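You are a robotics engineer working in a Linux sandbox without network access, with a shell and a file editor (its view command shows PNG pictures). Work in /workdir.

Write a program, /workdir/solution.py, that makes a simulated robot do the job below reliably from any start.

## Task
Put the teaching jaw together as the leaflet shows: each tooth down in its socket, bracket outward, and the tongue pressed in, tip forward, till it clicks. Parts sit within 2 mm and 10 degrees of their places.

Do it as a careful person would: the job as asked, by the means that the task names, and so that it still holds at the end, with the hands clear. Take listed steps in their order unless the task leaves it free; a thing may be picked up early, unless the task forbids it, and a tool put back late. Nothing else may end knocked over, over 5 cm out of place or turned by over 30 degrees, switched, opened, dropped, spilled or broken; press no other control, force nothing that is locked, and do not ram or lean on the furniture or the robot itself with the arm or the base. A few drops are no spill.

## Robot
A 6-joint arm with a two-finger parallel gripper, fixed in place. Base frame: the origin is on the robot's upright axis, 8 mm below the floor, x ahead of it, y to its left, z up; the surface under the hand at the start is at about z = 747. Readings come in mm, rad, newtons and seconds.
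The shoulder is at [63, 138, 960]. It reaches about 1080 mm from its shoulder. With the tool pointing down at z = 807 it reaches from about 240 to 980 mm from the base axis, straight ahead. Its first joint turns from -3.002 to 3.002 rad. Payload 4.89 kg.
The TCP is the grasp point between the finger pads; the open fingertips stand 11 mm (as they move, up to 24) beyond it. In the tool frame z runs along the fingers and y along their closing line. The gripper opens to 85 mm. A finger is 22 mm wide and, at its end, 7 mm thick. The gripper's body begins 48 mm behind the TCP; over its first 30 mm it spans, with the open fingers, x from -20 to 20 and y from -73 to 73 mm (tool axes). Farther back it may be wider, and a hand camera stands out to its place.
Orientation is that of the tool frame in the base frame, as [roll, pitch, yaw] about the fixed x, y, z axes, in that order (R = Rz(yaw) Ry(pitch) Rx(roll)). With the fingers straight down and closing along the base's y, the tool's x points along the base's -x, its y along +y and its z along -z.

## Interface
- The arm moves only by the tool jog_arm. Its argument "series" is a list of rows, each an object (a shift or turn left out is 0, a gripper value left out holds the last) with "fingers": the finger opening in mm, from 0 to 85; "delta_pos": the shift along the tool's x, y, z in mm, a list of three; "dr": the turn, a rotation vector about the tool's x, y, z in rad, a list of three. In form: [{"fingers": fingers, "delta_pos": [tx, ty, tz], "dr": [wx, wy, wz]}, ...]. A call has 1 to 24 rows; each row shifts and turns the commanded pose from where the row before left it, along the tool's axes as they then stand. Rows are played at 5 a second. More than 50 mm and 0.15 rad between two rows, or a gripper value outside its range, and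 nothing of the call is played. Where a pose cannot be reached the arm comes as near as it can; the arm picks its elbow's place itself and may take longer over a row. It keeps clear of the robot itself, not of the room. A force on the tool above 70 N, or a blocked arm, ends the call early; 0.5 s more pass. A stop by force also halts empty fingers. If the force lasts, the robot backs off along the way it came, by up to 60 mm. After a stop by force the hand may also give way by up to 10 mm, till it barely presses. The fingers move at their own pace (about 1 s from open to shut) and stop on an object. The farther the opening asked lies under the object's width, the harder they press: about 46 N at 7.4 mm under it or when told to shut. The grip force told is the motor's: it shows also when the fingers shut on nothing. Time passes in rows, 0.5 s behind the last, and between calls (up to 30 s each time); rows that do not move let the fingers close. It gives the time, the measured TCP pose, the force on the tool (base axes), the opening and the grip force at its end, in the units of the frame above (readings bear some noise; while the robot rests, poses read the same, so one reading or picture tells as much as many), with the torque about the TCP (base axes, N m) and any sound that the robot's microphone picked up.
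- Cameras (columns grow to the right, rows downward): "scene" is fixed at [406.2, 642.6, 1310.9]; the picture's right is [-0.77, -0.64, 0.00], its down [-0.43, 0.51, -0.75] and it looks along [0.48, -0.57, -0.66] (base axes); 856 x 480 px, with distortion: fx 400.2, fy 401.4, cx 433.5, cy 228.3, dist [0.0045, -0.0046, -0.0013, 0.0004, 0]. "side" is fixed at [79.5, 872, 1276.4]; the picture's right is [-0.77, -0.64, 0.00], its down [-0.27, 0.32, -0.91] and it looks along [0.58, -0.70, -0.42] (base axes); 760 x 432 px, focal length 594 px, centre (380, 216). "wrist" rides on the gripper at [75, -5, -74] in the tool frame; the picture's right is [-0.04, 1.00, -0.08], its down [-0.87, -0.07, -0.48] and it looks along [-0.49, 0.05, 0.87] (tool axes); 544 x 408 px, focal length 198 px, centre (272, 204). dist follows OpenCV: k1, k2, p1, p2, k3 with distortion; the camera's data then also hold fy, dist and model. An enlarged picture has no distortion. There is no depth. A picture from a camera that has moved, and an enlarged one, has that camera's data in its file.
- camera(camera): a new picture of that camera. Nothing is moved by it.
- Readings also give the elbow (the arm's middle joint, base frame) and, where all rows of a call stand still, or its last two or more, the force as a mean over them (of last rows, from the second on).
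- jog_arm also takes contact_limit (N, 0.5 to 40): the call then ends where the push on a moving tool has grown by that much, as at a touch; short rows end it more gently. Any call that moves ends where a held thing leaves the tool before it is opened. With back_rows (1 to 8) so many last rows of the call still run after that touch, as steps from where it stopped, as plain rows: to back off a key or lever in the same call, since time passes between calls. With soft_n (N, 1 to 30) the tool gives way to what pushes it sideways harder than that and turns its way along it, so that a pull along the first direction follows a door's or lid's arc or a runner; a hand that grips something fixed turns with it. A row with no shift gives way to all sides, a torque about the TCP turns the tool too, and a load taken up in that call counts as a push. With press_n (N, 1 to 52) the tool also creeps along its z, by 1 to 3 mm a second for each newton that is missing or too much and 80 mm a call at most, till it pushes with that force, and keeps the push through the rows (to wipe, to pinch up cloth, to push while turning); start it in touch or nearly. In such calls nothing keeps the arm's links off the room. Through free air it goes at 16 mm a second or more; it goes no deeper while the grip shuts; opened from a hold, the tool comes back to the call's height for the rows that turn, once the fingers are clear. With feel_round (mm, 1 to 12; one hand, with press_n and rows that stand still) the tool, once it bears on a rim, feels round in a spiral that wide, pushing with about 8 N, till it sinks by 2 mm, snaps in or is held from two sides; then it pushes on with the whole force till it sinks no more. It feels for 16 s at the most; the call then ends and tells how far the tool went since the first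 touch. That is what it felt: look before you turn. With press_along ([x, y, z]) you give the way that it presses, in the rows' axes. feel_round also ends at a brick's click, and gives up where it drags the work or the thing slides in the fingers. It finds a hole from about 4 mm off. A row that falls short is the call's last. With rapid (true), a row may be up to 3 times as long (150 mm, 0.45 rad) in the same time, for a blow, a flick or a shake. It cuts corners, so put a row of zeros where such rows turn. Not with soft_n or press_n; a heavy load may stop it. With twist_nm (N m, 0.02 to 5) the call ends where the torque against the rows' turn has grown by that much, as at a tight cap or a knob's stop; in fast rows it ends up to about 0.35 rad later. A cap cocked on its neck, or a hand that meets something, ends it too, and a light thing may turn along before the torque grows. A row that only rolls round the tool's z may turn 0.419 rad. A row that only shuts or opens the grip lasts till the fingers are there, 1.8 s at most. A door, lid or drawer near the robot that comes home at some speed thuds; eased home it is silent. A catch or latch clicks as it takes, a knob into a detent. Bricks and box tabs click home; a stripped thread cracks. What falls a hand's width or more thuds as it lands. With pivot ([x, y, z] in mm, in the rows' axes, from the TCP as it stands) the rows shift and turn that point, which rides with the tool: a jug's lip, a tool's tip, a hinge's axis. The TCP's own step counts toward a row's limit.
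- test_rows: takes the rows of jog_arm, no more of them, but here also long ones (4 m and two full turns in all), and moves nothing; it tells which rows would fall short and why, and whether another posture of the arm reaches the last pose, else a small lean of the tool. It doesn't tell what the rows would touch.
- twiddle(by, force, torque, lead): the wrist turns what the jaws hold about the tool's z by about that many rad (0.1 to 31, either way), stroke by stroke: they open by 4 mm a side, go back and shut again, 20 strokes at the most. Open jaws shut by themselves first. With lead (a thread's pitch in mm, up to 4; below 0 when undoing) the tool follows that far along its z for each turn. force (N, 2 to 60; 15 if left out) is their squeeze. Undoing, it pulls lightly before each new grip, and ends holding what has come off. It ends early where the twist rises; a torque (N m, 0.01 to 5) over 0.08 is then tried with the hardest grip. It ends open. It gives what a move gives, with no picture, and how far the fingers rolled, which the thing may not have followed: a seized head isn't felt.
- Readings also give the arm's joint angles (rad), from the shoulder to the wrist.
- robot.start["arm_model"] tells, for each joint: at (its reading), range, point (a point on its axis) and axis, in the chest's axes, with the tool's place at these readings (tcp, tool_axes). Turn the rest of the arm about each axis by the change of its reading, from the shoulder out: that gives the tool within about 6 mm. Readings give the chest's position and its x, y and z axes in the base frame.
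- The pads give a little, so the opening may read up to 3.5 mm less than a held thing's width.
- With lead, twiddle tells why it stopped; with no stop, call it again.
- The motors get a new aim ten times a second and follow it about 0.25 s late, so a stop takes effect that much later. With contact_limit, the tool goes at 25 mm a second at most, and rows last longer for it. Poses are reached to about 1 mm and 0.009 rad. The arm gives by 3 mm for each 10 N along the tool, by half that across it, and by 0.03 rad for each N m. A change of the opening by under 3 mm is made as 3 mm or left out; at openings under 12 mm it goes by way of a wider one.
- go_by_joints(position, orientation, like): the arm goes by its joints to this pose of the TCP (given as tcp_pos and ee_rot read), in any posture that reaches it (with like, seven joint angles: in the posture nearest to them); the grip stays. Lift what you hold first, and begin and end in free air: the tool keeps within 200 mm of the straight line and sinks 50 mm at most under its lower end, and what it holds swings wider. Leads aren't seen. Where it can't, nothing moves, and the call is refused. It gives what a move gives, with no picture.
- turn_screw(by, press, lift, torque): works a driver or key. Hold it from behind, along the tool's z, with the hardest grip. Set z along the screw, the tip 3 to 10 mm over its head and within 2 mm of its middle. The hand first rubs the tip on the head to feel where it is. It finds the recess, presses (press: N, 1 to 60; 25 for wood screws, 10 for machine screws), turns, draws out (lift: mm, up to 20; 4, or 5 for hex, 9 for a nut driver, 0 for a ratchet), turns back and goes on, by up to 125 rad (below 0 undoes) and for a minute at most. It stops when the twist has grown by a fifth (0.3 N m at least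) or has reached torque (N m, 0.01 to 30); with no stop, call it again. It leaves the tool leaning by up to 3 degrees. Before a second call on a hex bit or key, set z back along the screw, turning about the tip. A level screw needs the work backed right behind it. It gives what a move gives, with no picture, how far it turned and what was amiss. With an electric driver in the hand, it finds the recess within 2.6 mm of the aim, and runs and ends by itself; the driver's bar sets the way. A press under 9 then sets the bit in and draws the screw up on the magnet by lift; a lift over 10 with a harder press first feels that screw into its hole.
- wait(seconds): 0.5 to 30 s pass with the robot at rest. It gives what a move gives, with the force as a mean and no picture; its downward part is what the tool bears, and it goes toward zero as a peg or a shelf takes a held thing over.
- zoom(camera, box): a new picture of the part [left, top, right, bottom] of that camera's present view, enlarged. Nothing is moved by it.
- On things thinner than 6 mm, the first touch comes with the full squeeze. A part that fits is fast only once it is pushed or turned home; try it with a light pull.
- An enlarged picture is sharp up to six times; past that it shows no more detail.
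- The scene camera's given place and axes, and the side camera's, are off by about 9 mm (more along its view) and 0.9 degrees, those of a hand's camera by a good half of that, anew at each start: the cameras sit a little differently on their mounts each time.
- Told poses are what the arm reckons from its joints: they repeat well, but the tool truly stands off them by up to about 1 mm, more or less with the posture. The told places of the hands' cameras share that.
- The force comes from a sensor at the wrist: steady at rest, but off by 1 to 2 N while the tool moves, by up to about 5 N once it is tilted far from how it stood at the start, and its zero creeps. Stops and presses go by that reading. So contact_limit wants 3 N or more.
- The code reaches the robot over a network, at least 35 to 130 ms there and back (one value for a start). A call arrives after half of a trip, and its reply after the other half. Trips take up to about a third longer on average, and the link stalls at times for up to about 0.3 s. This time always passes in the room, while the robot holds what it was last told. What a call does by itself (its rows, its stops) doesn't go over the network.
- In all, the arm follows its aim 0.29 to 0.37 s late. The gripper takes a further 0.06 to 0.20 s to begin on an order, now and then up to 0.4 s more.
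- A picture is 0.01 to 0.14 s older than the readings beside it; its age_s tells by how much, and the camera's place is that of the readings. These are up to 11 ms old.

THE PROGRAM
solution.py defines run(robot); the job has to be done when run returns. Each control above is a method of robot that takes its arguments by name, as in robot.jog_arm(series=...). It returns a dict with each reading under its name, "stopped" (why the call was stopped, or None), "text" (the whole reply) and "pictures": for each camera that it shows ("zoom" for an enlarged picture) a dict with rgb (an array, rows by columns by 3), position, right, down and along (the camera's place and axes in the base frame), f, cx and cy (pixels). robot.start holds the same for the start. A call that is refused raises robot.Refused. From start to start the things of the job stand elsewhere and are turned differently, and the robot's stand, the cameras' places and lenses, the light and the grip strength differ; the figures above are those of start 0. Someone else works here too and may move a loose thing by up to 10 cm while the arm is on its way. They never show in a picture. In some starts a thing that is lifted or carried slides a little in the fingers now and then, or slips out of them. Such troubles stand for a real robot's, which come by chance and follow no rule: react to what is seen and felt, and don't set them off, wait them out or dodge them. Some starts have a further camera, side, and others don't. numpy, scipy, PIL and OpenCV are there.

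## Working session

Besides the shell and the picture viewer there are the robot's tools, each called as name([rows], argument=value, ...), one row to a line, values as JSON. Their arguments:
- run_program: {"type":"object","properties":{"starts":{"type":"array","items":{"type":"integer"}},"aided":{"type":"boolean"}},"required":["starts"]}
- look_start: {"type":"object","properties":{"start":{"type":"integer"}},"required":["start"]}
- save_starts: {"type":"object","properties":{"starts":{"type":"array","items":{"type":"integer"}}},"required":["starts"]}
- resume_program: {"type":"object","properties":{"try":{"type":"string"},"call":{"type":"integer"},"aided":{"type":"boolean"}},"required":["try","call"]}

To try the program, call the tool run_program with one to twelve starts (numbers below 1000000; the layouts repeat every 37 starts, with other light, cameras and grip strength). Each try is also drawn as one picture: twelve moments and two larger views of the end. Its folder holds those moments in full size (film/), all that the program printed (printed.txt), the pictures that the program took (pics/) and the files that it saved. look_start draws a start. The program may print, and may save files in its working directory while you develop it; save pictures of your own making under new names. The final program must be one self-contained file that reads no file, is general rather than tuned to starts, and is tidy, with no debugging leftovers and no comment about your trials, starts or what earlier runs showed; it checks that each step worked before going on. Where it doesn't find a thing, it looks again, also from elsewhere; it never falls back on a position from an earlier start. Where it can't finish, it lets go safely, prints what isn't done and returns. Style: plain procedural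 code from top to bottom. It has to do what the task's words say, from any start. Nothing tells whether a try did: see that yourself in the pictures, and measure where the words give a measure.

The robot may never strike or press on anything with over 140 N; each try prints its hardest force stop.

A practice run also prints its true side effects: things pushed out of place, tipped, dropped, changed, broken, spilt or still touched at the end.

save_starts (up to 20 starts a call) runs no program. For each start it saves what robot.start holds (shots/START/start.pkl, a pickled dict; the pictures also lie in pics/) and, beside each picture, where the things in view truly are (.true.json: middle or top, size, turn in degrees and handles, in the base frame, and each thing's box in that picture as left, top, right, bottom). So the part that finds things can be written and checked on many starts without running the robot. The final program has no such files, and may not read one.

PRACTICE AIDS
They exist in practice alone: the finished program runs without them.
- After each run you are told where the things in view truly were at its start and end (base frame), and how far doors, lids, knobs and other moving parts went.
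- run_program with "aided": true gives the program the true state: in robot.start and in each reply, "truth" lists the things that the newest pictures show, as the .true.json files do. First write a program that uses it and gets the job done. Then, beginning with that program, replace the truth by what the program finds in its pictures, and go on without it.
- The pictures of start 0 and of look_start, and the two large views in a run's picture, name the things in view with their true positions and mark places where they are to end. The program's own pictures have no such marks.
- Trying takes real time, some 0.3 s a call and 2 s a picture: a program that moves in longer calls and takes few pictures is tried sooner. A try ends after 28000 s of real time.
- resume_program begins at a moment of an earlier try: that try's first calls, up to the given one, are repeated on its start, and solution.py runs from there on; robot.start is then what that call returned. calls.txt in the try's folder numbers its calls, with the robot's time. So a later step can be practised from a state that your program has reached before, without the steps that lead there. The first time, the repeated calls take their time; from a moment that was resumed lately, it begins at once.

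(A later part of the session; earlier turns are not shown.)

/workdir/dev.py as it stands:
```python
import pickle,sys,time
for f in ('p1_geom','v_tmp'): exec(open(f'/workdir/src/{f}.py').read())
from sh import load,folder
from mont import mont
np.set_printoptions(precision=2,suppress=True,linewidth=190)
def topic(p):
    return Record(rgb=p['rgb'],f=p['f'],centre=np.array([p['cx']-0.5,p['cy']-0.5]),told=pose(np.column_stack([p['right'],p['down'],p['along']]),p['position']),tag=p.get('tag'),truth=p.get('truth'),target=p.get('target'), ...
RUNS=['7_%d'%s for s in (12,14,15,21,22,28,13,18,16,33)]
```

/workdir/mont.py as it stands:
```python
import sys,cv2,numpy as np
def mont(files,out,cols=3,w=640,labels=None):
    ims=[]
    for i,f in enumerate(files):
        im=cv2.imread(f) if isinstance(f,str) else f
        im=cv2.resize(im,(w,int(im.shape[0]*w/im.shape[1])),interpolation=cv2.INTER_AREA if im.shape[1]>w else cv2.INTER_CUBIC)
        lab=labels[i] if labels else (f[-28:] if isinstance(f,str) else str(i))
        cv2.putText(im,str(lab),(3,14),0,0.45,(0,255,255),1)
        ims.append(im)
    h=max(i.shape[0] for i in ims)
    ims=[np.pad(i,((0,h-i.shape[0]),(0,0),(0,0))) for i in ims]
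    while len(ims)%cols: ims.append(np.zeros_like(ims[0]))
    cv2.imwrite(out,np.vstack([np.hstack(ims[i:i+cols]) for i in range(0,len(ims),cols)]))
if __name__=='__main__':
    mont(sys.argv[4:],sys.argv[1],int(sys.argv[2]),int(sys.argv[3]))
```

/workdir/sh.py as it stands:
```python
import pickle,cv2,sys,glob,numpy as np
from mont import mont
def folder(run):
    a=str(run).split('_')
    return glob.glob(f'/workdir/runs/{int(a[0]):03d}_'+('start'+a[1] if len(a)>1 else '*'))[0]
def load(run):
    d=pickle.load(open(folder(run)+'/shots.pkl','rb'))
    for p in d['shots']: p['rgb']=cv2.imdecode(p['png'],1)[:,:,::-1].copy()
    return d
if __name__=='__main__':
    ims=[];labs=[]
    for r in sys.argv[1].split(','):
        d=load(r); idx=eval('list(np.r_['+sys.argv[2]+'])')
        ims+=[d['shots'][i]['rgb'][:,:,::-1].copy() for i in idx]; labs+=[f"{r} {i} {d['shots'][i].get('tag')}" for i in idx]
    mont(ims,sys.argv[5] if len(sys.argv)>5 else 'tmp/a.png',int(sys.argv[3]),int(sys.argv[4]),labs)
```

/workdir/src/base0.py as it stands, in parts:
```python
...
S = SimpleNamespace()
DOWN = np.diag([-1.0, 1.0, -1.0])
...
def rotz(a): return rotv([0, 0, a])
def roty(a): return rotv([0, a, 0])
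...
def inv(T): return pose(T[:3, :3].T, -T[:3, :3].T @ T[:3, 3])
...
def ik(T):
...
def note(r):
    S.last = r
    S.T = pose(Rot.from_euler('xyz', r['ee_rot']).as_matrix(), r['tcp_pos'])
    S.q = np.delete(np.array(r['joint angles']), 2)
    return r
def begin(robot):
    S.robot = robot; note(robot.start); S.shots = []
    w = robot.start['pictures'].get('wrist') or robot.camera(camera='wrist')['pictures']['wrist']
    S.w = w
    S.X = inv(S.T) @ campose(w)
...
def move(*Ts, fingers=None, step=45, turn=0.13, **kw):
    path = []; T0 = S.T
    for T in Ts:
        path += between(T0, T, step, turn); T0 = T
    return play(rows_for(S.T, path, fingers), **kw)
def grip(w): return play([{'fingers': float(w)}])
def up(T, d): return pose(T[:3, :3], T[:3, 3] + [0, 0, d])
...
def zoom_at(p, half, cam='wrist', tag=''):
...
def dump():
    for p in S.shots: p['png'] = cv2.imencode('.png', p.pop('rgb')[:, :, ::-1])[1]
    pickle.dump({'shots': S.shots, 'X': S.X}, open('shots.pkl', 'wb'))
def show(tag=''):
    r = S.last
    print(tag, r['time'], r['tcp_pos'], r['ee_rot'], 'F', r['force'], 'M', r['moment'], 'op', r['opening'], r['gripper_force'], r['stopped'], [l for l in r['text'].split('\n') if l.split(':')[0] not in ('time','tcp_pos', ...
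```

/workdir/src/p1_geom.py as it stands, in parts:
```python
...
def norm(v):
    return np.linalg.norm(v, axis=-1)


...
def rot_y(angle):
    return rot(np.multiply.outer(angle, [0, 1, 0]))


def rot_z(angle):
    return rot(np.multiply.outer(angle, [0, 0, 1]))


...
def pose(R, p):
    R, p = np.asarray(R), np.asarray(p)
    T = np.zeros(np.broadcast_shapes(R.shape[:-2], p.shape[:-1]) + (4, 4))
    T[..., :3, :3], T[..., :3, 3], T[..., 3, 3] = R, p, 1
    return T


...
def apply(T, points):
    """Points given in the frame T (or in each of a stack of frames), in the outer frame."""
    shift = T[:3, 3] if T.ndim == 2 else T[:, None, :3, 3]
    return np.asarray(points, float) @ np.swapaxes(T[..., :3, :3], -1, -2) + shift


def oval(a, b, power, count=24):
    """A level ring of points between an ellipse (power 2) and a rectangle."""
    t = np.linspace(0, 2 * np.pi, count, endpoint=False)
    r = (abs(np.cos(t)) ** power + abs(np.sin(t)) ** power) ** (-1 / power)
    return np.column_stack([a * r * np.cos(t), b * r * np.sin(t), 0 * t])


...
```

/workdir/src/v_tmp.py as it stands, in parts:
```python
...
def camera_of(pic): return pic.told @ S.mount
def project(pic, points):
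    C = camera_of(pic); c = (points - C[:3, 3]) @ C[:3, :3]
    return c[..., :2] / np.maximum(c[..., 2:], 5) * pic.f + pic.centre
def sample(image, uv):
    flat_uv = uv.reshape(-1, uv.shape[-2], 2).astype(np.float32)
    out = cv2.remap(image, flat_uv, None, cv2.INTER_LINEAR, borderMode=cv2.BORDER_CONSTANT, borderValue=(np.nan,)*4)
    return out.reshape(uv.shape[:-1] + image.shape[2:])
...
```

View /workdir/tmp/a.png

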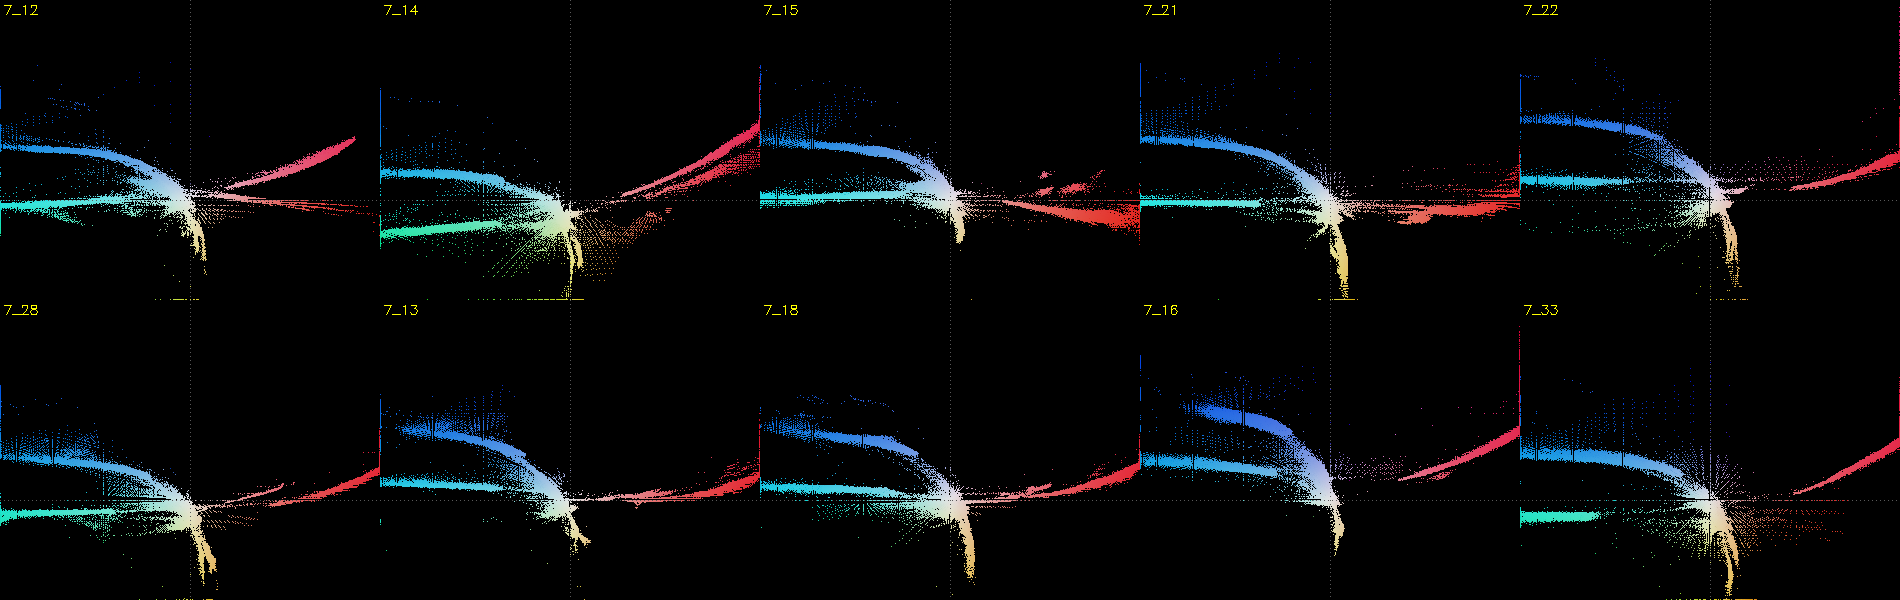

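```bash
cd /workdir; cat > src/f_tmp.py <<'E'
# crown rings: z, half width, front y, back y ; root rings ; bracket z, y, half w, half h
SHAPES = {
 "incisor": dict(power=2.8, crown=[[0,5,-7.4,7.4],[4,6.2,-8.2,8.2],[9,7.2,-8,7.5],[14,8,-7.5,6],[20,8.4,-6,3],[25,8.4,-4.5,.5],[28,7,-3,-1]], root=[[0,5,7.4],[-26,2.3,3.3],[-28,1,1.6]], bracket=[14.5,-10.8,5,5]),
 "canine": dict(power=2.2, crown=[[0,7,-9,9],[5,9,-10,10],[11,10.5,-10,10],[17,11,-9.5,8],[23,9.5,-8,4.5],[28,6,-5.5,1],[32,1,-3,-2]], root=[[0,7,9],[-28,3.2,4],[-30,1.6,2]], bracket=[15,-12.8,5,5]),
 "premolar": dict(power=2.4, crown=[[0,7,-9.3,9.3],[4,9,-10.8,10.8],[9,10.5,-11,11],[14,11,-11,11],[19,10,-9.7,9.7],[23,6.5,-8,8],[26,1.5,-6,6]], root=[[0,7,9.3],[-26,3.2,4.2],[-28,1.6,2]], bracket=[12,-14,5,5]),
 "large molar": dict(power=3.0, crown=[[0,13.2,-12.2,12.2],[3,15.5,-14,14],[8,17.3,-15,15],[13,17.5,-15,15],[18,16.5,-14,14],[22,14,-12,12],[25,10,-8,8]], root=[[0,13.2,12.2],[-8,12,11],[-27,9,5]], bracket=[12,-17.5,5,5]),
 "small molar": dict(power=3.0, crown=[[0,11.2,-10.6,10.6],[3,13.3,-12,12],[8,14.8,-13,13],[13,15,-13,13],[18,14,-12,12],[21.5,12,-10,10],[24,8.5,-7,7]], root=[[0,11.2,10.6],[-8,10.2,9.5],[-27,7.7,4.3]], bracket=[11.5,-15.5,5,5]),
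}
def tooth_pieces(sh):
    rp=2.2 if sh['root'][0][1]<10 else 3.0
    crown = [oval(a, (y1 - y0) / 2, sh["power"] if z else rp, 32) + [0, (y0 + y1) / 2, z] for z, a, y0, y1 in sh["crown"]]
    root = [oval(a, b, rp, 32) + [0, 0, z] for z, a, b in sh["root"]]
    z, y, w, h = sh["bracket"]
    bracket = [oval(w, h, 3.5, 16)[:, [0, 2, 1]] + [0, y + d, z] for d in (0.2, 1.5)]
    return [np.vstack(p) for p in (crown, root, bracket)]
def ramp(x, zero, one): return np.clip((x - zero) / (one - zero), 0, 1)
def shades(pic):
    lg = np.log(cv2.GaussianBlur(pic.rgb.astype(np.float32), (0, 0), 0.8) + 8)
    return lg[..., 1], lg[..., 0] - lg[..., 1], lg[..., 2] - lg[..., 1]
def classify(pic):
    light, red, blue = shades(pic)
    red, blue = red - S.white[0], blue - S.white[1]
    cool = S.table_colour - S.white; cool = cool[0] - cool[1]
    lit = ramp(light, 3.6, 4.1)
    ivory = ramp(red - blue, 0.75 * cool, 0.35 * cool) * ramp(red + 0.3 * np.minimum(blue, 0), 0.2, 0.1) * ramp(red, -0.3, -0.15) * lit
    yellow = ramp(blue, -0.07, -0.14)
    ring = ramp(blue, 0.35, 0.55) * (0.3 + 0.7 * ramp(blue, S.rack_blue + 0.03, S.rack_blue + 0.15))
    pic.maps = np.dstack([ivory * (1 - yellow), ivory * yellow, ring, ramp(red, 0.2, 0.35)]).astype(np.float32)
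    pic.look = np.dstack([light, 1.5 * red, 2.5 * blue]).astype(np.float32)
def outlines(pic, pieces, T, sunk):
    """(piece number, corner points, their pixels), from the farthest piece to the nearest."""
    eye = apply(inv(T), camera_of(pic)[:3, 3])
    order = [0] if sunk else [1, 0] if eye[2] > 0 else [0, 1]
    order = order + [2] if eye[1] < pieces[2][0, 1] + 0.1*norm(eye) else [2] + order
    out = []
    for k in order:
        P = apply(T, pieces[k]); uv = project(pic, P)
        hull = cv2.convexHull(uv.astype(np.float32), returnPoints=False)[:, 0]
        out.append((k, P[hull], uv[hull], hull))
    return out
def edges(pic, pieces, T, sunk, reach, dense=1):
    C = camera_of(pic); pix = pic.f / ((T[:3, 3] - C[:3, 3]) @ C[:3, 2])
    pts = np.zeros((0, 11))
    for k, P, uv, hull in outlines(pic, pieces, T, sunk):
        corner = np.column_stack([P, uv]); side = np.roll(corner, -1, 0) - corner
        length = norm(side[:, 3:]); ends = np.cumsum(length)
        normal = side[:, [4, 3]] * [1, -1] / length[:, None]
        n = (40, 28, 12)[k]*dense; at = (np.arange(n) + 0.5) / n * ends[-1]; i = np.searchsorted(ends, at)
        fr = 1 - (ends[i] - at) / length[i]
        new = np.column_stack([corner[i] + side[i] * fr[:, None], normal[i], np.full(n, k), hull[i], np.roll(hull,-1)[i], fr])
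        free = (pts[:, 3:5] @ normal.T - np.sum(uv * normal, 1)).max(1, initial=-1) > 0.3 * pix
        pts = np.vstack([pts[free], new])
    P, uv, normal, piece = pts[:, :3], pts[:, 3:5], pts[:, 5:7], pts[:, 7].astype(int)
    step = max(reach * pix / 12, 0.3); w = 5
    line = uv[:, None] + (np.arange(-12 - w, 13 + w) * step)[:, None] * normal[:, None]
    own = sample(pic.maps, line)[np.arange(len(P)), :, piece]
    total = np.cumsum(own, 1); total = np.column_stack([0*total[:,0], total])
    drop = (total[:, w:w+25] - total[:, :25] - total[:, 2*w+1:] + total[:, w+1:w+26]) / w
    look = sample(pic.look, line); e = int(np.clip(round(0.8 / step), 1, 3))
    change = norm(look[:, w+e:w+e+25] - look[:, w-e:w-e+25])
    merit = 0.6 * drop + change / (change + 0.2) * (0.5 + 0.5 * (total[:, w:w+25] - total[:, :25]) / w) - 0.12 * np.linspace(-1, 1, 25) ** 2
    merit = np.nan_to_num(merit)
    off = (merit.argmax(1) - 12) * step
    weight = ramp(merit.max(1), 0.1, 0.6) * np.isfinite(own).all(1)
    c = (P - C[:3, 3]) @ C[:3, :3]
    across = np.column_stack([normal, -np.sum(normal * c[:, :2], 1) / c[:, 2]]) @ C[:3, :3].T
    S.dbg = (pts, off)
    return P, across, off * c[:, 2] / pic.f, weight
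def fit(pics, pieces, T, sunk, slack, reaches=(6, 4, 2.5, 1.5, 1), axes=np.eye(3)):
    total = np.zeros(6); prior = np.kron(np.eye(2), axes.T) / np.array(slack, float)[:, None]; prior = prior.T @ prior
    for reach in reaches:
        P, across, off, weight = (np.concatenate(x) for x in zip(*[edges(p, pieces, T, sunk, reach) for p in pics]))
        c = apply(T, [0, 0, 10]); A = np.column_stack([across, np.cross(P - c, across)]); d = np.zeros(6)
        for soft in (0.8, 0.4, 0.25):
            w = weight / (1 + ((off - A @ d) / (soft * reach)) ** 2) / (0.3 * reach) ** 2
            d = np.linalg.solve(A.T @ (A * w[:, None]) + prior, A.T @ (w * off) - prior @ total)
        total += d; R = rot(d[3:]); T = pose(R, c + d[:3] - R @ c) @ T
    return T
def agreement(pics, pieces, T, sunk):
    good = all_ = 0
    for pic in pics:
        outs = outlines(pic, pieces, T, sunk)
        uv = np.vstack([o[2] for o in outs]); lo, hi = uv.min(0), uv.max(0); step = (hi - lo).max() / 50
        lo = lo - 7 * step; label = np.full((64, 64), 3, np.uint8)
        for k, P, uv, _ in outs: cv2.fillConvexPoly(label, np.round((uv - lo) / step * 16).astype(np.int32), k, shift=4)
        m = np.nan_to_num(sample(pic.maps, lo + np.mgrid[:64, :64].T * step))
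        near = cv2.dilate((label < 3).astype(np.uint8), np.ones((9, 9))) > 0
        for k, w in enumerate((1, 0 if sunk else 1, 2)):
            good += w * m[..., k][label == k].sum()
            all_ += w * ((label == k).sum() * (1 if k < 2 else 0.6) + np.maximum(m[..., k] - 0.3 * (k == 2) * (label == 3), 0)[near & (label != k)].sum())
    return good / all_
E
cat >> dev.py <<'E'
exec(open('/workdir/src/f_tmp.py').read())
def draw(pic,pieces,T,sunk,im=None):
    im=pic.rgb[:,:,::-1].copy() if im is None else im
    for o in outlines(pic,pieces,T,sunk): cv2.polylines(im,[np.round(o[2]*16).astype(np.int32)],True,[(0,0,255),(255,0,255),(0,255,0),(0,255,255)][o[0]],1,cv2.LINE_AA,4)
    return im
def dev_colours(pics):
    W=[];Tb=[];B=[]
    for p in pics:
        if p.target is None or p.tag in('jaw','survey'): continue
        l,r,b=shades(p); 
        t=min(p.truth,key=lambda t:norm(np.array(t['centre'])-p.target))
        if t['tilt']>5: 
            k=(abs(r)<0.3)&(l>4); Tb.append([np.median(r[k]),np.median(b[k])])
        elif 'molar' in p.tag:
            u,v=project(p,np.array(t['centre'])+[0,0,18]).astype(int); W.append([np.median(r[v-15:v+15,u-15:u+15]),np.median(b[v-15:v+15,u-15:u+15])])
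        if (r<-0.4).mean()>0.3: B.append(np.percentile(b[r<-0.4],80))
    S.white=np.nanmedian(W,0); S.table_colour=np.median(Tb,0); S.rack_blue=max(B)-S.white[1]
def kind_of(t): return t['name'].replace(' tooth','').replace('model ','')
E
cat > t1.py <<'E'
from dev import *
cal=pickle.load(open('cal.pkl','rb'))
items=[]
for r in ['6']+RUNS:
    S.mount,J,s=cal[r]; pics=[topic(p) for p in load(r)['shots']]; dev_colours(pics); print(r,S.white,S.table_colour-S.white,S.rack_blue)
    groups={}
    for i,p in enumerate(pics):
        if p.tag not in('jaw','survey','model tongue'): groups.setdefault(tuple(p.target),[]).append(i)
    out=[]
    for g,idx in groups.items():
        ps=[pics[i] for i in idx]; t=min(ps[0].truth,key=lambda t:norm(np.array(t['centre'])-g))
        if norm(np.array(t['centre'])-g)>15: continue
        for p in ps: classify(p)
        pieces=[p*s for p in tooth_pieces(SHAPES[kind_of(t)])]; allp=np.vstack(pieces); mid=(allp.min(0)+allp.max(0))/2
        sunk=t['foot_top_z'][0]>J[2,3]-52*s+4
        if t['tilt']<5: Rs=[rot_z(np.radians(t['yaw']))]
        else: Rs=[rot_z(a)@rot_y(np.radians(t['tilt']))@rot_z(b) for a in np.arange(0,6.28,0.3) for b in np.arange(4)*np.pi/2]
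        Ts=sorted([pose(R,t['centre']-R@mid) for R in Rs],key=lambda T:-agreement(ps,pieces,T,sunk))[:4]
        Ts=[fit(ps,pieces,T,sunk,[5,5,2,.5,.5,.5]) for T in Ts]; sc=[agreement(ps,pieces,T,sunk) for T in Ts]; T=Ts[np.argmax(sc)]
        out.append('%s%s %.2f %.1f'%(kind_of(t)[:3],'LS'[int(sunk)],max(sc),norm(apply(T,mid)-t['centre'])))
        items.append(dict(run=r,idx=idx,kind=kind_of(t),T=T,sunk=sunk,s=s,truth=t,col=(S.white,S.table_colour,S.rack_blue),score=max(sc)))
        for p in ps: p.maps=p.look=None
    print('  ',' | '.join(out))
pickle.dump(items,open('items.pkl','wb'))
E
time python3 t1.py
```

```text
6 [0.02 0.01] [-0.13  0.04] 0.5034356
   incL 0.81 1.4 | canL 0.77 2.5 | preL 0.80 1.9 | larL 0.85 2.0 | smaS 0.77 1.4 | preS 0.72 1.9
7_12 [-0.03 -0.01] [-0.13  0.1 ] 0.39066052
   preL 0.89 2.5 | larS 0.95 3.5 | preL 0.84 3.6 | incL 0.86 2.0 | larL 0.92 2.1 | incL 0.82 3.1 | preS 0.91 2.8 | preS 0.92 3.3 | canS 0.90 2.2 | incL 0.81 2.1
7_14 [-0.04 -0.19] [-0.1   0.16] 0.40007955
   incL 0.82 1.1 | larS 0.95 1.3 | canS 0.92 1.2 | smaS 0.96 2.6 | preL 0.89 2.0 | preL 0.87 1.5 | incL 0.85 2.6 | preS 0.90 1.3 | canS 0.87 1.2 | preS 0.94 1.7 | larS 0.96 1.0
7_15 [ 0.01 -0.02] [-0.12  0.12] 0.41705847
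   larS 0.95 3.3 | smaS 0.96 2.3 | incL 0.81 2.5 | preL 0.86 2.0 | preL 0.87 2.5 | larL 0.91 2.8 | preS 0.91 1.7 | smaS 0.96 1.2 | preS 0.92 2.8 | incL 0.80 2.7 | incL 0.80 3.3
7_21 [ 0.03 -0.14] [-0.08  0.17] 0.56876373
   larS 0.96 2.6 | preL 0.83 2.4 | preL 0.83 2.0 | incL 0.80 2.5 | larL 0.50 4.9 | incL 0.86 2.0 | smaS 0.93 2.3 | preS 0.92 4.1 | preS 0.90 2.5 | canS 0.86 1.3 | incL 0.85 3.2
7_22 [ 0.11 -0.04] [-0.14  0.21] 0.6295951
   canS 0.91 1.8 | smaS 0.92 3.0 | preL 0.88 2.5 | incL 0.83 2.1 | preL 0.86 0.8 | larL 0.93 2.9 | preS 0.94 1.4 | incL 0.77 3.7
7_28 [ 0.03 -0.17] [-0.11  0.1 ] 0.45035955
   preL 0.88 2.3 | canS 0.92 0.9 | incL 0.85 3.2 | preL 0.85 1.4 | incL 0.76 1.5 | larL 0.92 1.2 | preS 0.90 3.7 | smaS 0.94 2.5 | incS 0.83 1.2 | canS 0.87 3.1 | preS 0.91 1.0
7_13 [-0.03 -0.08] [-0.09  0.13] 0.54029936
   incS 0.89 1.4 | preL 0.84 2.1 | preL 0.81 2.3 | incL 0.87 0.9 | larL 0.92 0.8 | smaS 0.92 2.3 | preS 0.91 3.3 | preS 0.88 2.5 | incS 0.91 2.5
7_18 [ 0.1  -0.08] [-0.13  0.07] 0.5498447
   canS 0.89 1.0 | preL 0.81 2.5 | smaS 0.72 2.1 | incL 0.75 1.9 | preL 0.81 2.2 | incL 0.70 3.2 | larL 0.91 1.1 | preS 0.90 3.6 | preS 0.87 3.5 | incL 0.81 2.4
7_16 [ 0.03 -0.01] [-0.07  0.19] 0.66268027
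   larS 0.94 2.0 | incL 0.66 1.4 | smaS 0.92 2.2 | preS 0.92 2.4 | preL 0.86 2.1 | smaS 0.90 3.1 | canS 0.82 1.6 | preS 0.87 3.3 | incL 0.85 2.4 | incL 0.85 2.0
7_33 [ 0.11 -0.2 ] [-0.11  0.15] 0.543622
   preL 0.81 1.3 | canS 0.87 1.4 | incL 0.87 1.3 | preL 0.86 2.0 | incL 0.86 3.1 | smaS 0.90 2.2 | canS 0.87 1.7 | preS 0.89 1.3 | larS 0.93 2.1 | incL 0.87 1.8
real	0m10.573s
user	0m10.532s
sys	0m0.194s
```

```bash
cd /workdir; python3 - <<'E'
s=open('src/f_tmp.py').read()
s=s.replace('''sh["power"] if z else rp, 32) + [0, (y0 + y1) / 2, z] for z, a, y0, y1 in sh["crown"]]''','''n, 32) + [0, (y0 + y1) / 2, z] for z, a, y0, y1, n in sh["crown"]]''')
s=s.replace("def tooth_pieces","for sh in SHAPES.values(): sh['crown']=[r+[sh['power']] for r in sh['crown']]\ndef tooth_pieces")
open('src/f_tmp.py','w').write(s)
E
cat > t2.py <<'E'
from dev import *
cal=pickle.load(open('cal.pkl','rb')); items=pickle.load(open('items.pkl','rb'))
data={r:pickle.load(open(folder(r)+'/shots.pkl','rb'))['shots'] for r in ['6']+RUNS}
ims=[]
for kind,sh in SHAPES.items():
    its=[i for i in items if i['kind']==kind and i['score']>0.7 and i['run']!='7_22'][:26]
    def ctx(it): S.mount=cal[it['run']][0]; S.white,S.table_colour,S.rack_blue=it['col']
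    for it in its:
        ctx(it); it['pics']=[topic(dict(data[it['run']][i],rgb=cv2.imdecode(data[it['run']][i]['png'],1)[:,:,::-1])) for i in it['idx']]
        for p in it['pics']: classify(p)
    K=len(sh['crown'])
    x=np.r_[np.ravel(sh['crown']),np.ravel(sh['root']),sh['bracket']].astype(float); x0=x.copy()
    def mk(x):
        c=x[:5*K].reshape(K,5).copy(); r=x[5*K:5*K+9].reshape(3,3).copy(); r[0,0]=0; c[0]=[0,r[0,1],-r[0,2],r[0,2],2.2 if r[0,1]<10 else 3]
        c[:,4]=np.clip(c[:,4],1.5,6); c[:,1]=np.maximum(c[:,1],0.3)
        return dict(crown=c,root=r,bracket=x[-4:])
    for step in range(9):
        pcs=tooth_pieces(mk(x)); dp=[]
        for j in range(len(x)):
            y=x.copy(); y[j]+=0.01; dp.append((np.vstack(tooth_pieces(mk(y)))-np.vstack(pcs))/0.01)
        dp=np.array(dp); offs=np.r_[0,np.cumsum([len(p) for p in pcs])]
        Hh=np.eye(len(x))*3; g=-(x-x0)*0.3; res=[]
        for it in its:
            ctx(it); pieces=[p*it['s'] for p in pcs]; reach=2.5 if step<4 else 1.2
            T=it['T']=fit(it['pics'],pieces,it['T'],it['sunk'],[5,5,2,.5,.5,.5],(reach,1.2))
            for p in it['pics']:
                P,ac,off,w=edges(p,pieces,T,it['sunk'],reach,3); pts=S.dbg[0]; o=offs[pts[:,7].astype(int)]
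                d=dp[:,o+pts[:,8].astype(int)]*(1-pts[:,10:])+dp[:,o+pts[:,9].astype(int)]*pts[:,10:]
                p.A=np.einsum('jnk,nk->nj',d,ac@T[:3,:3])*it['s']; p.B=np.c_[ac,np.cross(P-T[:3,3],ac)]; p.off=off; p.w=w/(1+(off/(0.25*reach))**2)
            A,B,off,w=(np.concatenate([getattr(p,n) for p in it['pics']]) for n in ('A','B','off','w'))
            BB=B.T@(B*w[:,None])+np.eye(6)*.01; AB=A.T@(B*w[:,None]); M=AB@inv(BB)
            Hh+=A.T@(A*w[:,None])-M@AB.T; g+=A.T@(w*off)-M@(B.T@(w*off)); res.append(np.median(abs(off)))
        x+=np.linalg.solve(Hh,g)
    sh=SHAPES[kind]=mk(x); pcs=tooth_pieces(sh); allp=np.vstack(pcs); mid=(allp.min(0)+allp.max(0))/2
    print(kind,len(its),'res',np.mean(res).round(3),'size',np.ptp(allp,axis=0),'mid',mid); print({k:np.round(v,1).tolist() for k,v in sh.items()})
    e=np.array([it['T'][:3,:3].T@(apply(it['T'],mid*it['s'])-it['truth']['centre']) for it in its]); print(' err',e.mean(0),e.std(0))
    sc=[]
    for it in its: ctx(it); sc.append(agreement(it['pics'],[p*it['s'] for p in pcs],it['T'],it['sunk']))
    print(' ',np.array(sc))
    for it,k in ((its[0],0),(its[0],2),(its[0],3),(its[2],0),(its[3],1)):
        ctx(it); ims.append(draw(it['pics'][k],[p*it['s'] for p in pcs],it['T'],it['sunk']))
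    for it in its: del it['pics']
pickle.dump(SHAPES,open('shapes.pkl','wb')); pickle.dump(items,open('items2.pkl','wb')); mont(ims,'tmp/a.png',5,380)
E
time python3 t2.py
```

```text
incisor 26 res 0.132 size [16.83 20.37 55.62] mid [ 0.   -0.69  0.98]
{'crown': [[0.0, 5.4, -8.0, 8.0, 2.2], [3.9, 6.0, -9.6, 9.5, 2.5], [10.5, 6.9, -8.3, 9.1, 2.5], [14.6, 7.3, -8.2, 7.8, 3.3], [20.5, 8.2, -6.8, 4.6, 2.8], [26.2, 8.4, -4.8, 0.8, 3.4], [28.8, 7.9, -3.9, -1.2, 3.4]], 'root': [[0.0, 5.4, 8.0], [-24.4, 3.1, 4.3], [-26.8, 1.2, 2.0]], 'bracket': [13.0, -11.1, 4.8, 5.1]}
 err [-0.34 -0.68 -0.03] [0.63 0.43 0.46]
  [0.82 0.86 0.87 0.83 0.87 0.87 0.87 0.83 0.84 0.85 0.89 0.88 0.85 0.76 0.78 0.9  0.87 0.87 0.79 0.68 0.76 0.86 0.87 0.87 0.89 0.83]
canine 11 res 0.177 size [21.56 23.96 61.89] mid [ 0.   -0.9   3.61]
{'crown': [[0.0, 7.4, -9.6, 9.6, 2.2], [5.1, 9.3, -10.7, 11.0, 2.1], [12.1, 10.1, -10.8, 11.1, 2.1], [18.8, 10.8, -10.3, 9.3, 2.0], [24.7, 9.8, -8.6, 6.1, 2.1], [29.7, 6.6, -6.7, 2.7, 2.2], [34.6, 1.3, -4.4, -1.8, 2.2]], 'root': [[0.0, 7.4, 9.6], [-24.9, 4.0, 5.0], [-27.3, 1.0, 1.3]], 'bracket': [15.7, -13.1, 5.2, 5.1]}
 err [ 0.04 -0.84 -0.19] [0.74 0.76 0.79]
  [0.78 0.88 0.92 0.86 0.85 0.93 0.85 0.89 0.83 0.88 0.87]
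premolar 26 res 0.157 size [21.11 25.84 53.03] mid [ 0.   -0.73 -0.25]
{'crown': [[0.0, 7.7, -9.9, 9.9, 2.2], [3.4, 9.0, -12.0, 11.9, 2.2], [8.7, 9.4, -11.7, 12.2, 2.7], [16.4, 10.6, -11.3, 11.6, 2.4], [19.5, 10.1, -11.2, 11.1, 2.2], [23.7, 6.0, -10.1, 9.9, 2.5], [26.3, 1.1, -8.3, 8.3, 3.4]], 'root': [[0.0, 7.7, 9.9], [-24.5, 3.7, 5.2], [-26.8, 1.9, 2.6]], 'bracket': [12.1, -13.8, 5.0, 5.1]}
 err [-0.33 -1.22 -0.19] [0.94 1.29 0.54]
  [0.8  0.72 0.9  0.9  0.93 0.93 0.9  0.88 0.89 0.9  0.9  0.89 0.93 0.94 0.81 0.85 0.9  0.91 0.89 0.88 0.9  0.9  0.85 0.82 0.9  0.87]
large molar 13 res 0.165 size [34.9  33.03 51.2 ] mid [ 0.   -0.69 -0.93]
{'crown': [[0.0, 14.1, -13.1, 13.1, 3.0], [2.4, 14.5, -14.5, 14.7, 3.9], [8.1, 17.3, -14.9, 15.2, 3.4], [14.3, 17.5, -15.3, 15.8, 3.1], [18.2, 16.5, -14.3, 14.2, 3.4], [22.2, 13.8, -12.5, 12.1, 4.3], [24.7, 9.9, -8.3, 7.8, 3.7]], 'root': [[0.0, 14.1, 13.1], [-8.2, 11.6, 11.7], [-26.5, 7.4, 3.3]], 'bracket': [11.0, -17.4, 5.1, 5.0]}
 err [-0.21 -1.25  0.18] [0.67 1.02 0.49]
  [0.86 0.94 0.96 0.94 0.94 0.94 0.95 0.94 0.94 0.93 0.93 0.93 0.9 ]
small molar 11 res 0.137 size [29.47 28.55 50.92] mid [ 0.   -1.36 -1.54]
{'crown': [[0.0, 11.5, -11.2, 11.2, 3.0], [3.8, 12.9, -12.5, 11.9, 3.8], [8.9, 13.9, -13.1, 12.9, 3.7], [14.2, 14.7, -13.4, 12.9, 3.1], [18.1, 13.8, -12.6, 12.2, 3.3], [21.4, 11.5, -10.6, 10.3, 5.6], [23.9, 8.4, -7.6, 7.4, 4.0]], 'root': [[0.0, 11.5, 11.2], [-8.0, 10.2, 9.5], [-27.0, 7.7, 4.3]], 'bracket': [11.3, -15.8, 5.2, 5.1]}
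 err [-0.21 -1.4  -0.25] [1.23 0.6  0.4 ]
  [0.77 0.95 0.96 0.96 0.95 0.94 0.91 0.74 0.92 0.91 0.9 ]
real	0m9.270s
user	0m13.510s
sys	0m0.478s
```

View /workdir/tmp/a.png

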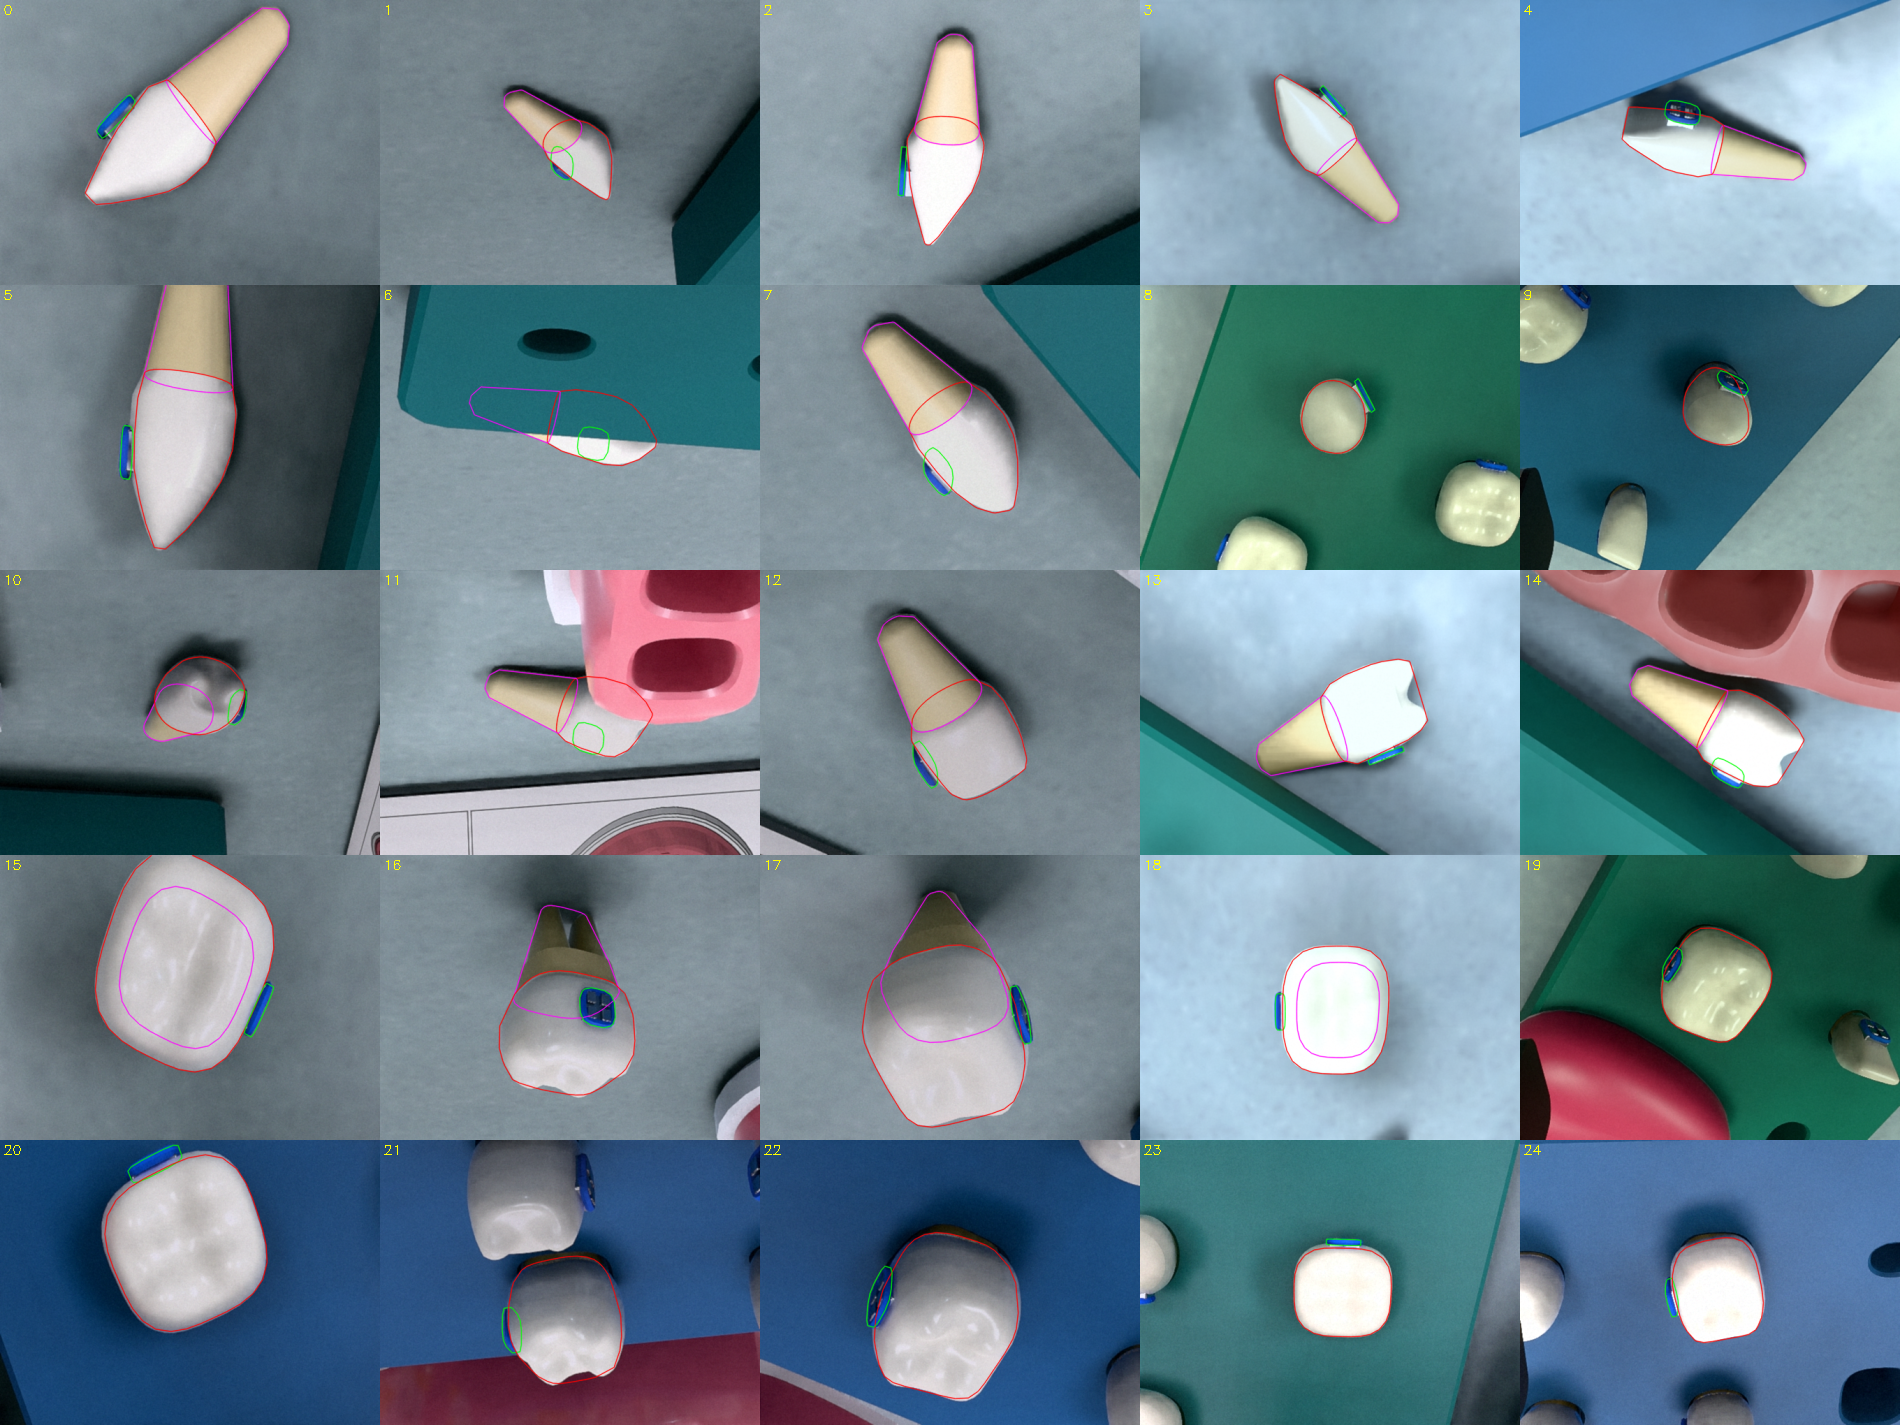

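```bash
cd /workdir; cat > src/e4.py <<'E'
G=[[9.62,-70.70,11.4],[27.44,-63.40,31.9],[43.84,-49.30,47.4],[57.67,-29.75,60.0],[67.74,-7.98,69.5],[76.12,21.57,78.3],[80.45,56.15,87.1]]
J=pose(rotz(np.radians(-95)),[700.92,219.3,799.2])
def sock(i,sx): return J@pose(rotz(sx*np.radians(G[i][2])),[sx*G[i][0],G[i][1],0])
def tip(w): return 24-13*((w-8)/77)**2
def tr(p):
    t=min(S.shots[-1]['truth'],key=lambda t:np.linalg.norm(np.array(t['centre'])-p)); return t
def goto(T,**k):
    move(T,**k); move(T,**k)
def high(T): return pose(T[:3,:3],[T[0,3],T[1,3],900])
def do(name,P,D,pitch,zc,w,drop,inpad=(0,8)):
    best=None
    for flip in (0,np.pi):
        R=roty(pitch)@rotz(flip)@DOWN
        s=1 if flip==0 else -1
        Gr=pose(R,np.array([0,0,zc])-R@[s*inpad[0],0,tip(w)-inpad[1]])
        q0,q1=ik(P@Gr),ik(D@Gr)
        if q0 is None or q1 is None: continue
        c=max(abs(q0[5]),abs(q1[5]))+ (5 if (P@Gr)[2,0]<-0.2 else 0)
        if best is None or c<best[0]: best=(c,Gr)
    print('==',name,best[0]); Gr=best[1]; A=P@Gr; B=D@Gr
    move(high(S.T),high(A),up(A,40),fingers=w+14); move(up(A,3)); move(A,contact_limit=8); grip(w-10); show('grip')
    move(up(A,50),step=15); move(high(A),high(B),up(B,45)); move(up(B,45)); show('over'); zoom_at(D[:3,3]+[0,0,45],35,tag=name)
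    zoom_at(D[:3,3]+[0,0,70],110,cam='scene',tag=name)
    t=tr(D[:3,3]+[0,0,45]); print('held',np.round(t['centre']-D[:3,3],1),t['yaw']-np.degrees(np.arctan2(D[1,0],D[0,0])),t['tilt'])
    move(up(B,drop),step=5,contact_limit=8); show('down'); print('  dz',np.round(S.T[:3,3]-B[:3,3],1))
    grip(w+10); show('open'); move(up(S.T,50),step=20); zoom_at(D[:3,3]+[0,0,10],35,tag=name)
    t=tr(D[:3,3]); print('seat',np.round(t['centre']-D[:3,3],1),t['yaw']-np.degrees(np.arctan2(D[1,0],D[0,0])),t['tilt'])
def run(robot):
    begin(robot); S.cams = robot.start['pictures']
    for w in (85,55,30,20,0):
        goto(pose(DOWN,[500,260,747+32]),fingers=w); move(pose(DOWN,[500,260,747+5]),step=1.5,contact_limit=3); note(robot.wait(seconds=0.5)); show('touch %d'%w)
        move(up(S.T,15))
        if w in(85,20): zoom_at(S.T[:3,3]+[0,0,90],130,cam='side')
    r=np.radians
    do('small molar',pose(rotz(r(-88)),[717,412,782.5]),sock(6,-1),0,12,28,-4)
    do('large molar',pose(rotz(r(88)),[659,476,782.5]),sock(5,-1)@pose(rotz(r(8)),[1.5,0,0]),0,12,32,8)
    do('premolar',pose(rotz(r(88)),[719,474,782.5]),sock(4,-1)@pose(rotz(r(20)),[0,0,0]),0,12,25,5)
    do('canine',pose(rotz(r(117)),[779,472,784]),sock(2,-1)@pose(rotz(r(10)),[0,0,0]),0,13,23,-4)
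    do('incisor',pose(rotz(r(94)),[750,30,783]),sock(1,-1)@pose(rotz(r(15)),[0,0,0]),0,12,19,15)
    dump()
E
cat src/base0.py src/e4.py > solution.py
```

```text
(no output)
```

run_program(starts=[0], aided=true)

```text
start 0: the program ran to its end; ended at 145 s after 92 calls; force stops 0; side effects: none; picture: runs/008_start0/film.png
truly, at the start (base frame, mm): teaching jaw middle [699.0, 219.0, 773.0], turned -95.0 degrees; incisor middle [590.0, 390.0, 753.0], turned -133.0 degrees; incisor middle [724.0, 573.0, 753.0], turned 113.0 degrees; incisor middle [553.0, 95.0, 753.0], turned -109.0 degrees; incisor middle [750.0, 30.0, 784.0], turned 94.0 degrees; canine tooth middle [779.0, 472.0, 788.0], turned 117.0 degrees; canine tooth middle [705.0, -45.0, 787.0], turned 112.0 degrees; premolar middle [719.0, 474.0, 782.0], turned 88.0 degrees; premolar middle [545.0, 23.0, 756.0], turned 38.0 degrees; premolar middle [777.0, 410.0, 782.0], turned -86.0 degrees; premolar middle [863.0, 132.0, 756.0], turned 125.0 degrees; large molar middle [659.0, 476.0, 782.0], turned 88.0 degrees; large molar middle [764.0, -31.0, 783.0], turned 112.0 degrees; small molar middle [691.0, 16.0, 781.0], turned 103.0 degrees; small molar middle [717.0, 412.0, 781.0], turned -88.0 degrees; model tongue middle [826.0, -21.0, 790.0], turned 13.0 degrees
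truly, at the end (base frame, mm): teaching jaw middle [699.0, 219.0, 773.0], turned -95.0 degrees; incisor middle [590.0, 390.0, 753.0], turned -133.0 degrees; incisor middle [724.0, 573.0, 753.0], turned 113.0 degrees; incisor middle [553.0, 95.0, 753.0], turned -109.0 degrees; incisor middle [640.0, 252.0, 800.0], turned -122.0 degrees; canine tooth middle [656.0, 267.0, 803.0], turned -140.0 degrees; canine tooth middle [705.0, -45.0, 787.0], turned 111.0 degrees; premolar middle [699.0, 288.0, 799.0], turned -167.0 degrees; premolar middle [545.0, 23.0, 756.0], turned 38.0 degrees; premolar middle [777.0, 410.0, 782.0], turned -86.0 degrees; premolar middle [863.0, 132.0, 756.0], turned 125.0 degrees; large molar middle [729.0, 293.0, 798.0], turned -171.0 degrees; large molar middle [764.0, -31.0, 783.0], turned 111.0 degrees; small molar middle [691.0, 16.0, 781.0], turned 103.0 degrees; small molar middle [764.0, 294.0, 798.0], turned 177.0 degrees; model tongue middle [826.0, -21.0, 790.0], turned 13.0 degrees
.4 -0.1 -1.2] -7.699999999999989 0
== premolar 2.0634139895947996
grip 88.0 [718.9, 474.2, 811.0] [-3.141, -0.003, 1.536] F [0.0, -0.1, 0.0] M [0.01, 0.0, 0.0] op 24.9 45.1 None ['mean force: [-0.12, 0.25, 0.13]']
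over 95.4 [698.6, 288.0, 872.0] [3.14, -0.004, -2.524] F [-0.1, 0.5, -0.4] M [-0.06, -0.03, 0.01] op 24.9 44.7 None []
held [ 0.1  0.5 44.8] -0.4999999999999716 1
stopped: stopped in row 9: the force on the tool changed by as much as was asked; the commanded pose now lies on the row's line, as far along as the tool got
down 98.3 [699.4, 287.1, 839.3] [3.14, 0.002, -2.519] F [0.3, 0.6, -0.8] M [-0.08, 0.02, -0.01] op 24.9 45.4 stopped in row 9: the force on the tool changed by as much as was asked; the commanded pose now lies on the row's line, as far along as the tool got ["stopped in row 9: the force on the tool changed by as much as was asked; the commanded pose now lies on the row's line, as far along as the tool got"]
  dz [ 0.5 -0.4 12.7]
open 99.7 [699.4, 287.1, 839.6] [3.14, 0.002, -2.519] F [-0.1, 0.4, -0.5] M [-0.05, -0.03, -0.01] op 34.8 0.1 None ['mean force: [0.1, 0.44, -0.28]']
seat [ 0.1  0.5 -0.2] -22.49999999999997 0
== canine 1.5240297084660015
grip 109.2 [778.9, 472.0, 811.9] [-3.14, 0.0, 2.044] F [-1.8, -1.0, 1.3] M [-0.1, 0.1, 0.02] op 22.9 38.8 None ['mean force: [-1.34, -0.67, 0.81]']
over 116.0 [655.6, 266.5, 872.4] [3.14, 0.002, -2.309] F [0.2, 0.5, -0.2] M [-0.06, 0.02, -0.01] op 22.3 37.4 None []
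held [-1.6 -2.3 51.8] -0.5999999999999943 3
down 119.1 [657.1, 267.7, 826.4] [-3.138, 0.005, -2.309] F [1.2, 2.6, 6.2] M [0.0, -0.18, -0.01] op 22.3 37.5 None []
  dz [ 1.5  0.4 -1.3]
open 121.0 [657.1, 267.8, 826.4] [-3.137, 0.005, -2.309] F [0.0, 0.3, 0.5] M [-0.04, -0.01, 0.01] op 33.1 0.0 None ['mean force: [0.15, 0.66, 0.33]']
seat [ 0.4 -0.3  3.8] -6.599999999999994 0
== incisor 1.349176089866088
grip 131.2 [750.0, 29.8, 811.0] [-3.138, 0.0, 1.639] F [-0.4, 0.7, 0.0] M [-0.12, 0.03, 0.0] op 18.8 41.6 None ['mean force: [-0.22, 0.58, 0.19]']
over 139.3 [639.8, 252.2, 871.2] [3.141, 0.003, -1.953] F [0.1, 0.4, 0.3] M [-0.05, 0.0, 0.01] op 18.8 41.2 None []
held [-0.2 -0.2 44.8] 6.900000000000006 2
down 141.6 [640.8, 251.7, 842.4] [-3.133, -0.002, -1.953] F [0.2, 0.1, 0.0] M [-0.03, 0.01, 0.01] op 18.8 41.1 None []
  dz [ 0.6 -0.5 15.5]
open 143.0 [641.0, 251.7, 841.4] [-3.138, -0.009, -1.953] F [0.4, 0.1, 0.1] M [-0.02, 0.05, 0.0] op 29.3 0.1 None ['mean force: [0.4, 0.28, 0.23]']
seat [-0.2 -0.2  0.8] -10.099999999999994 0
```

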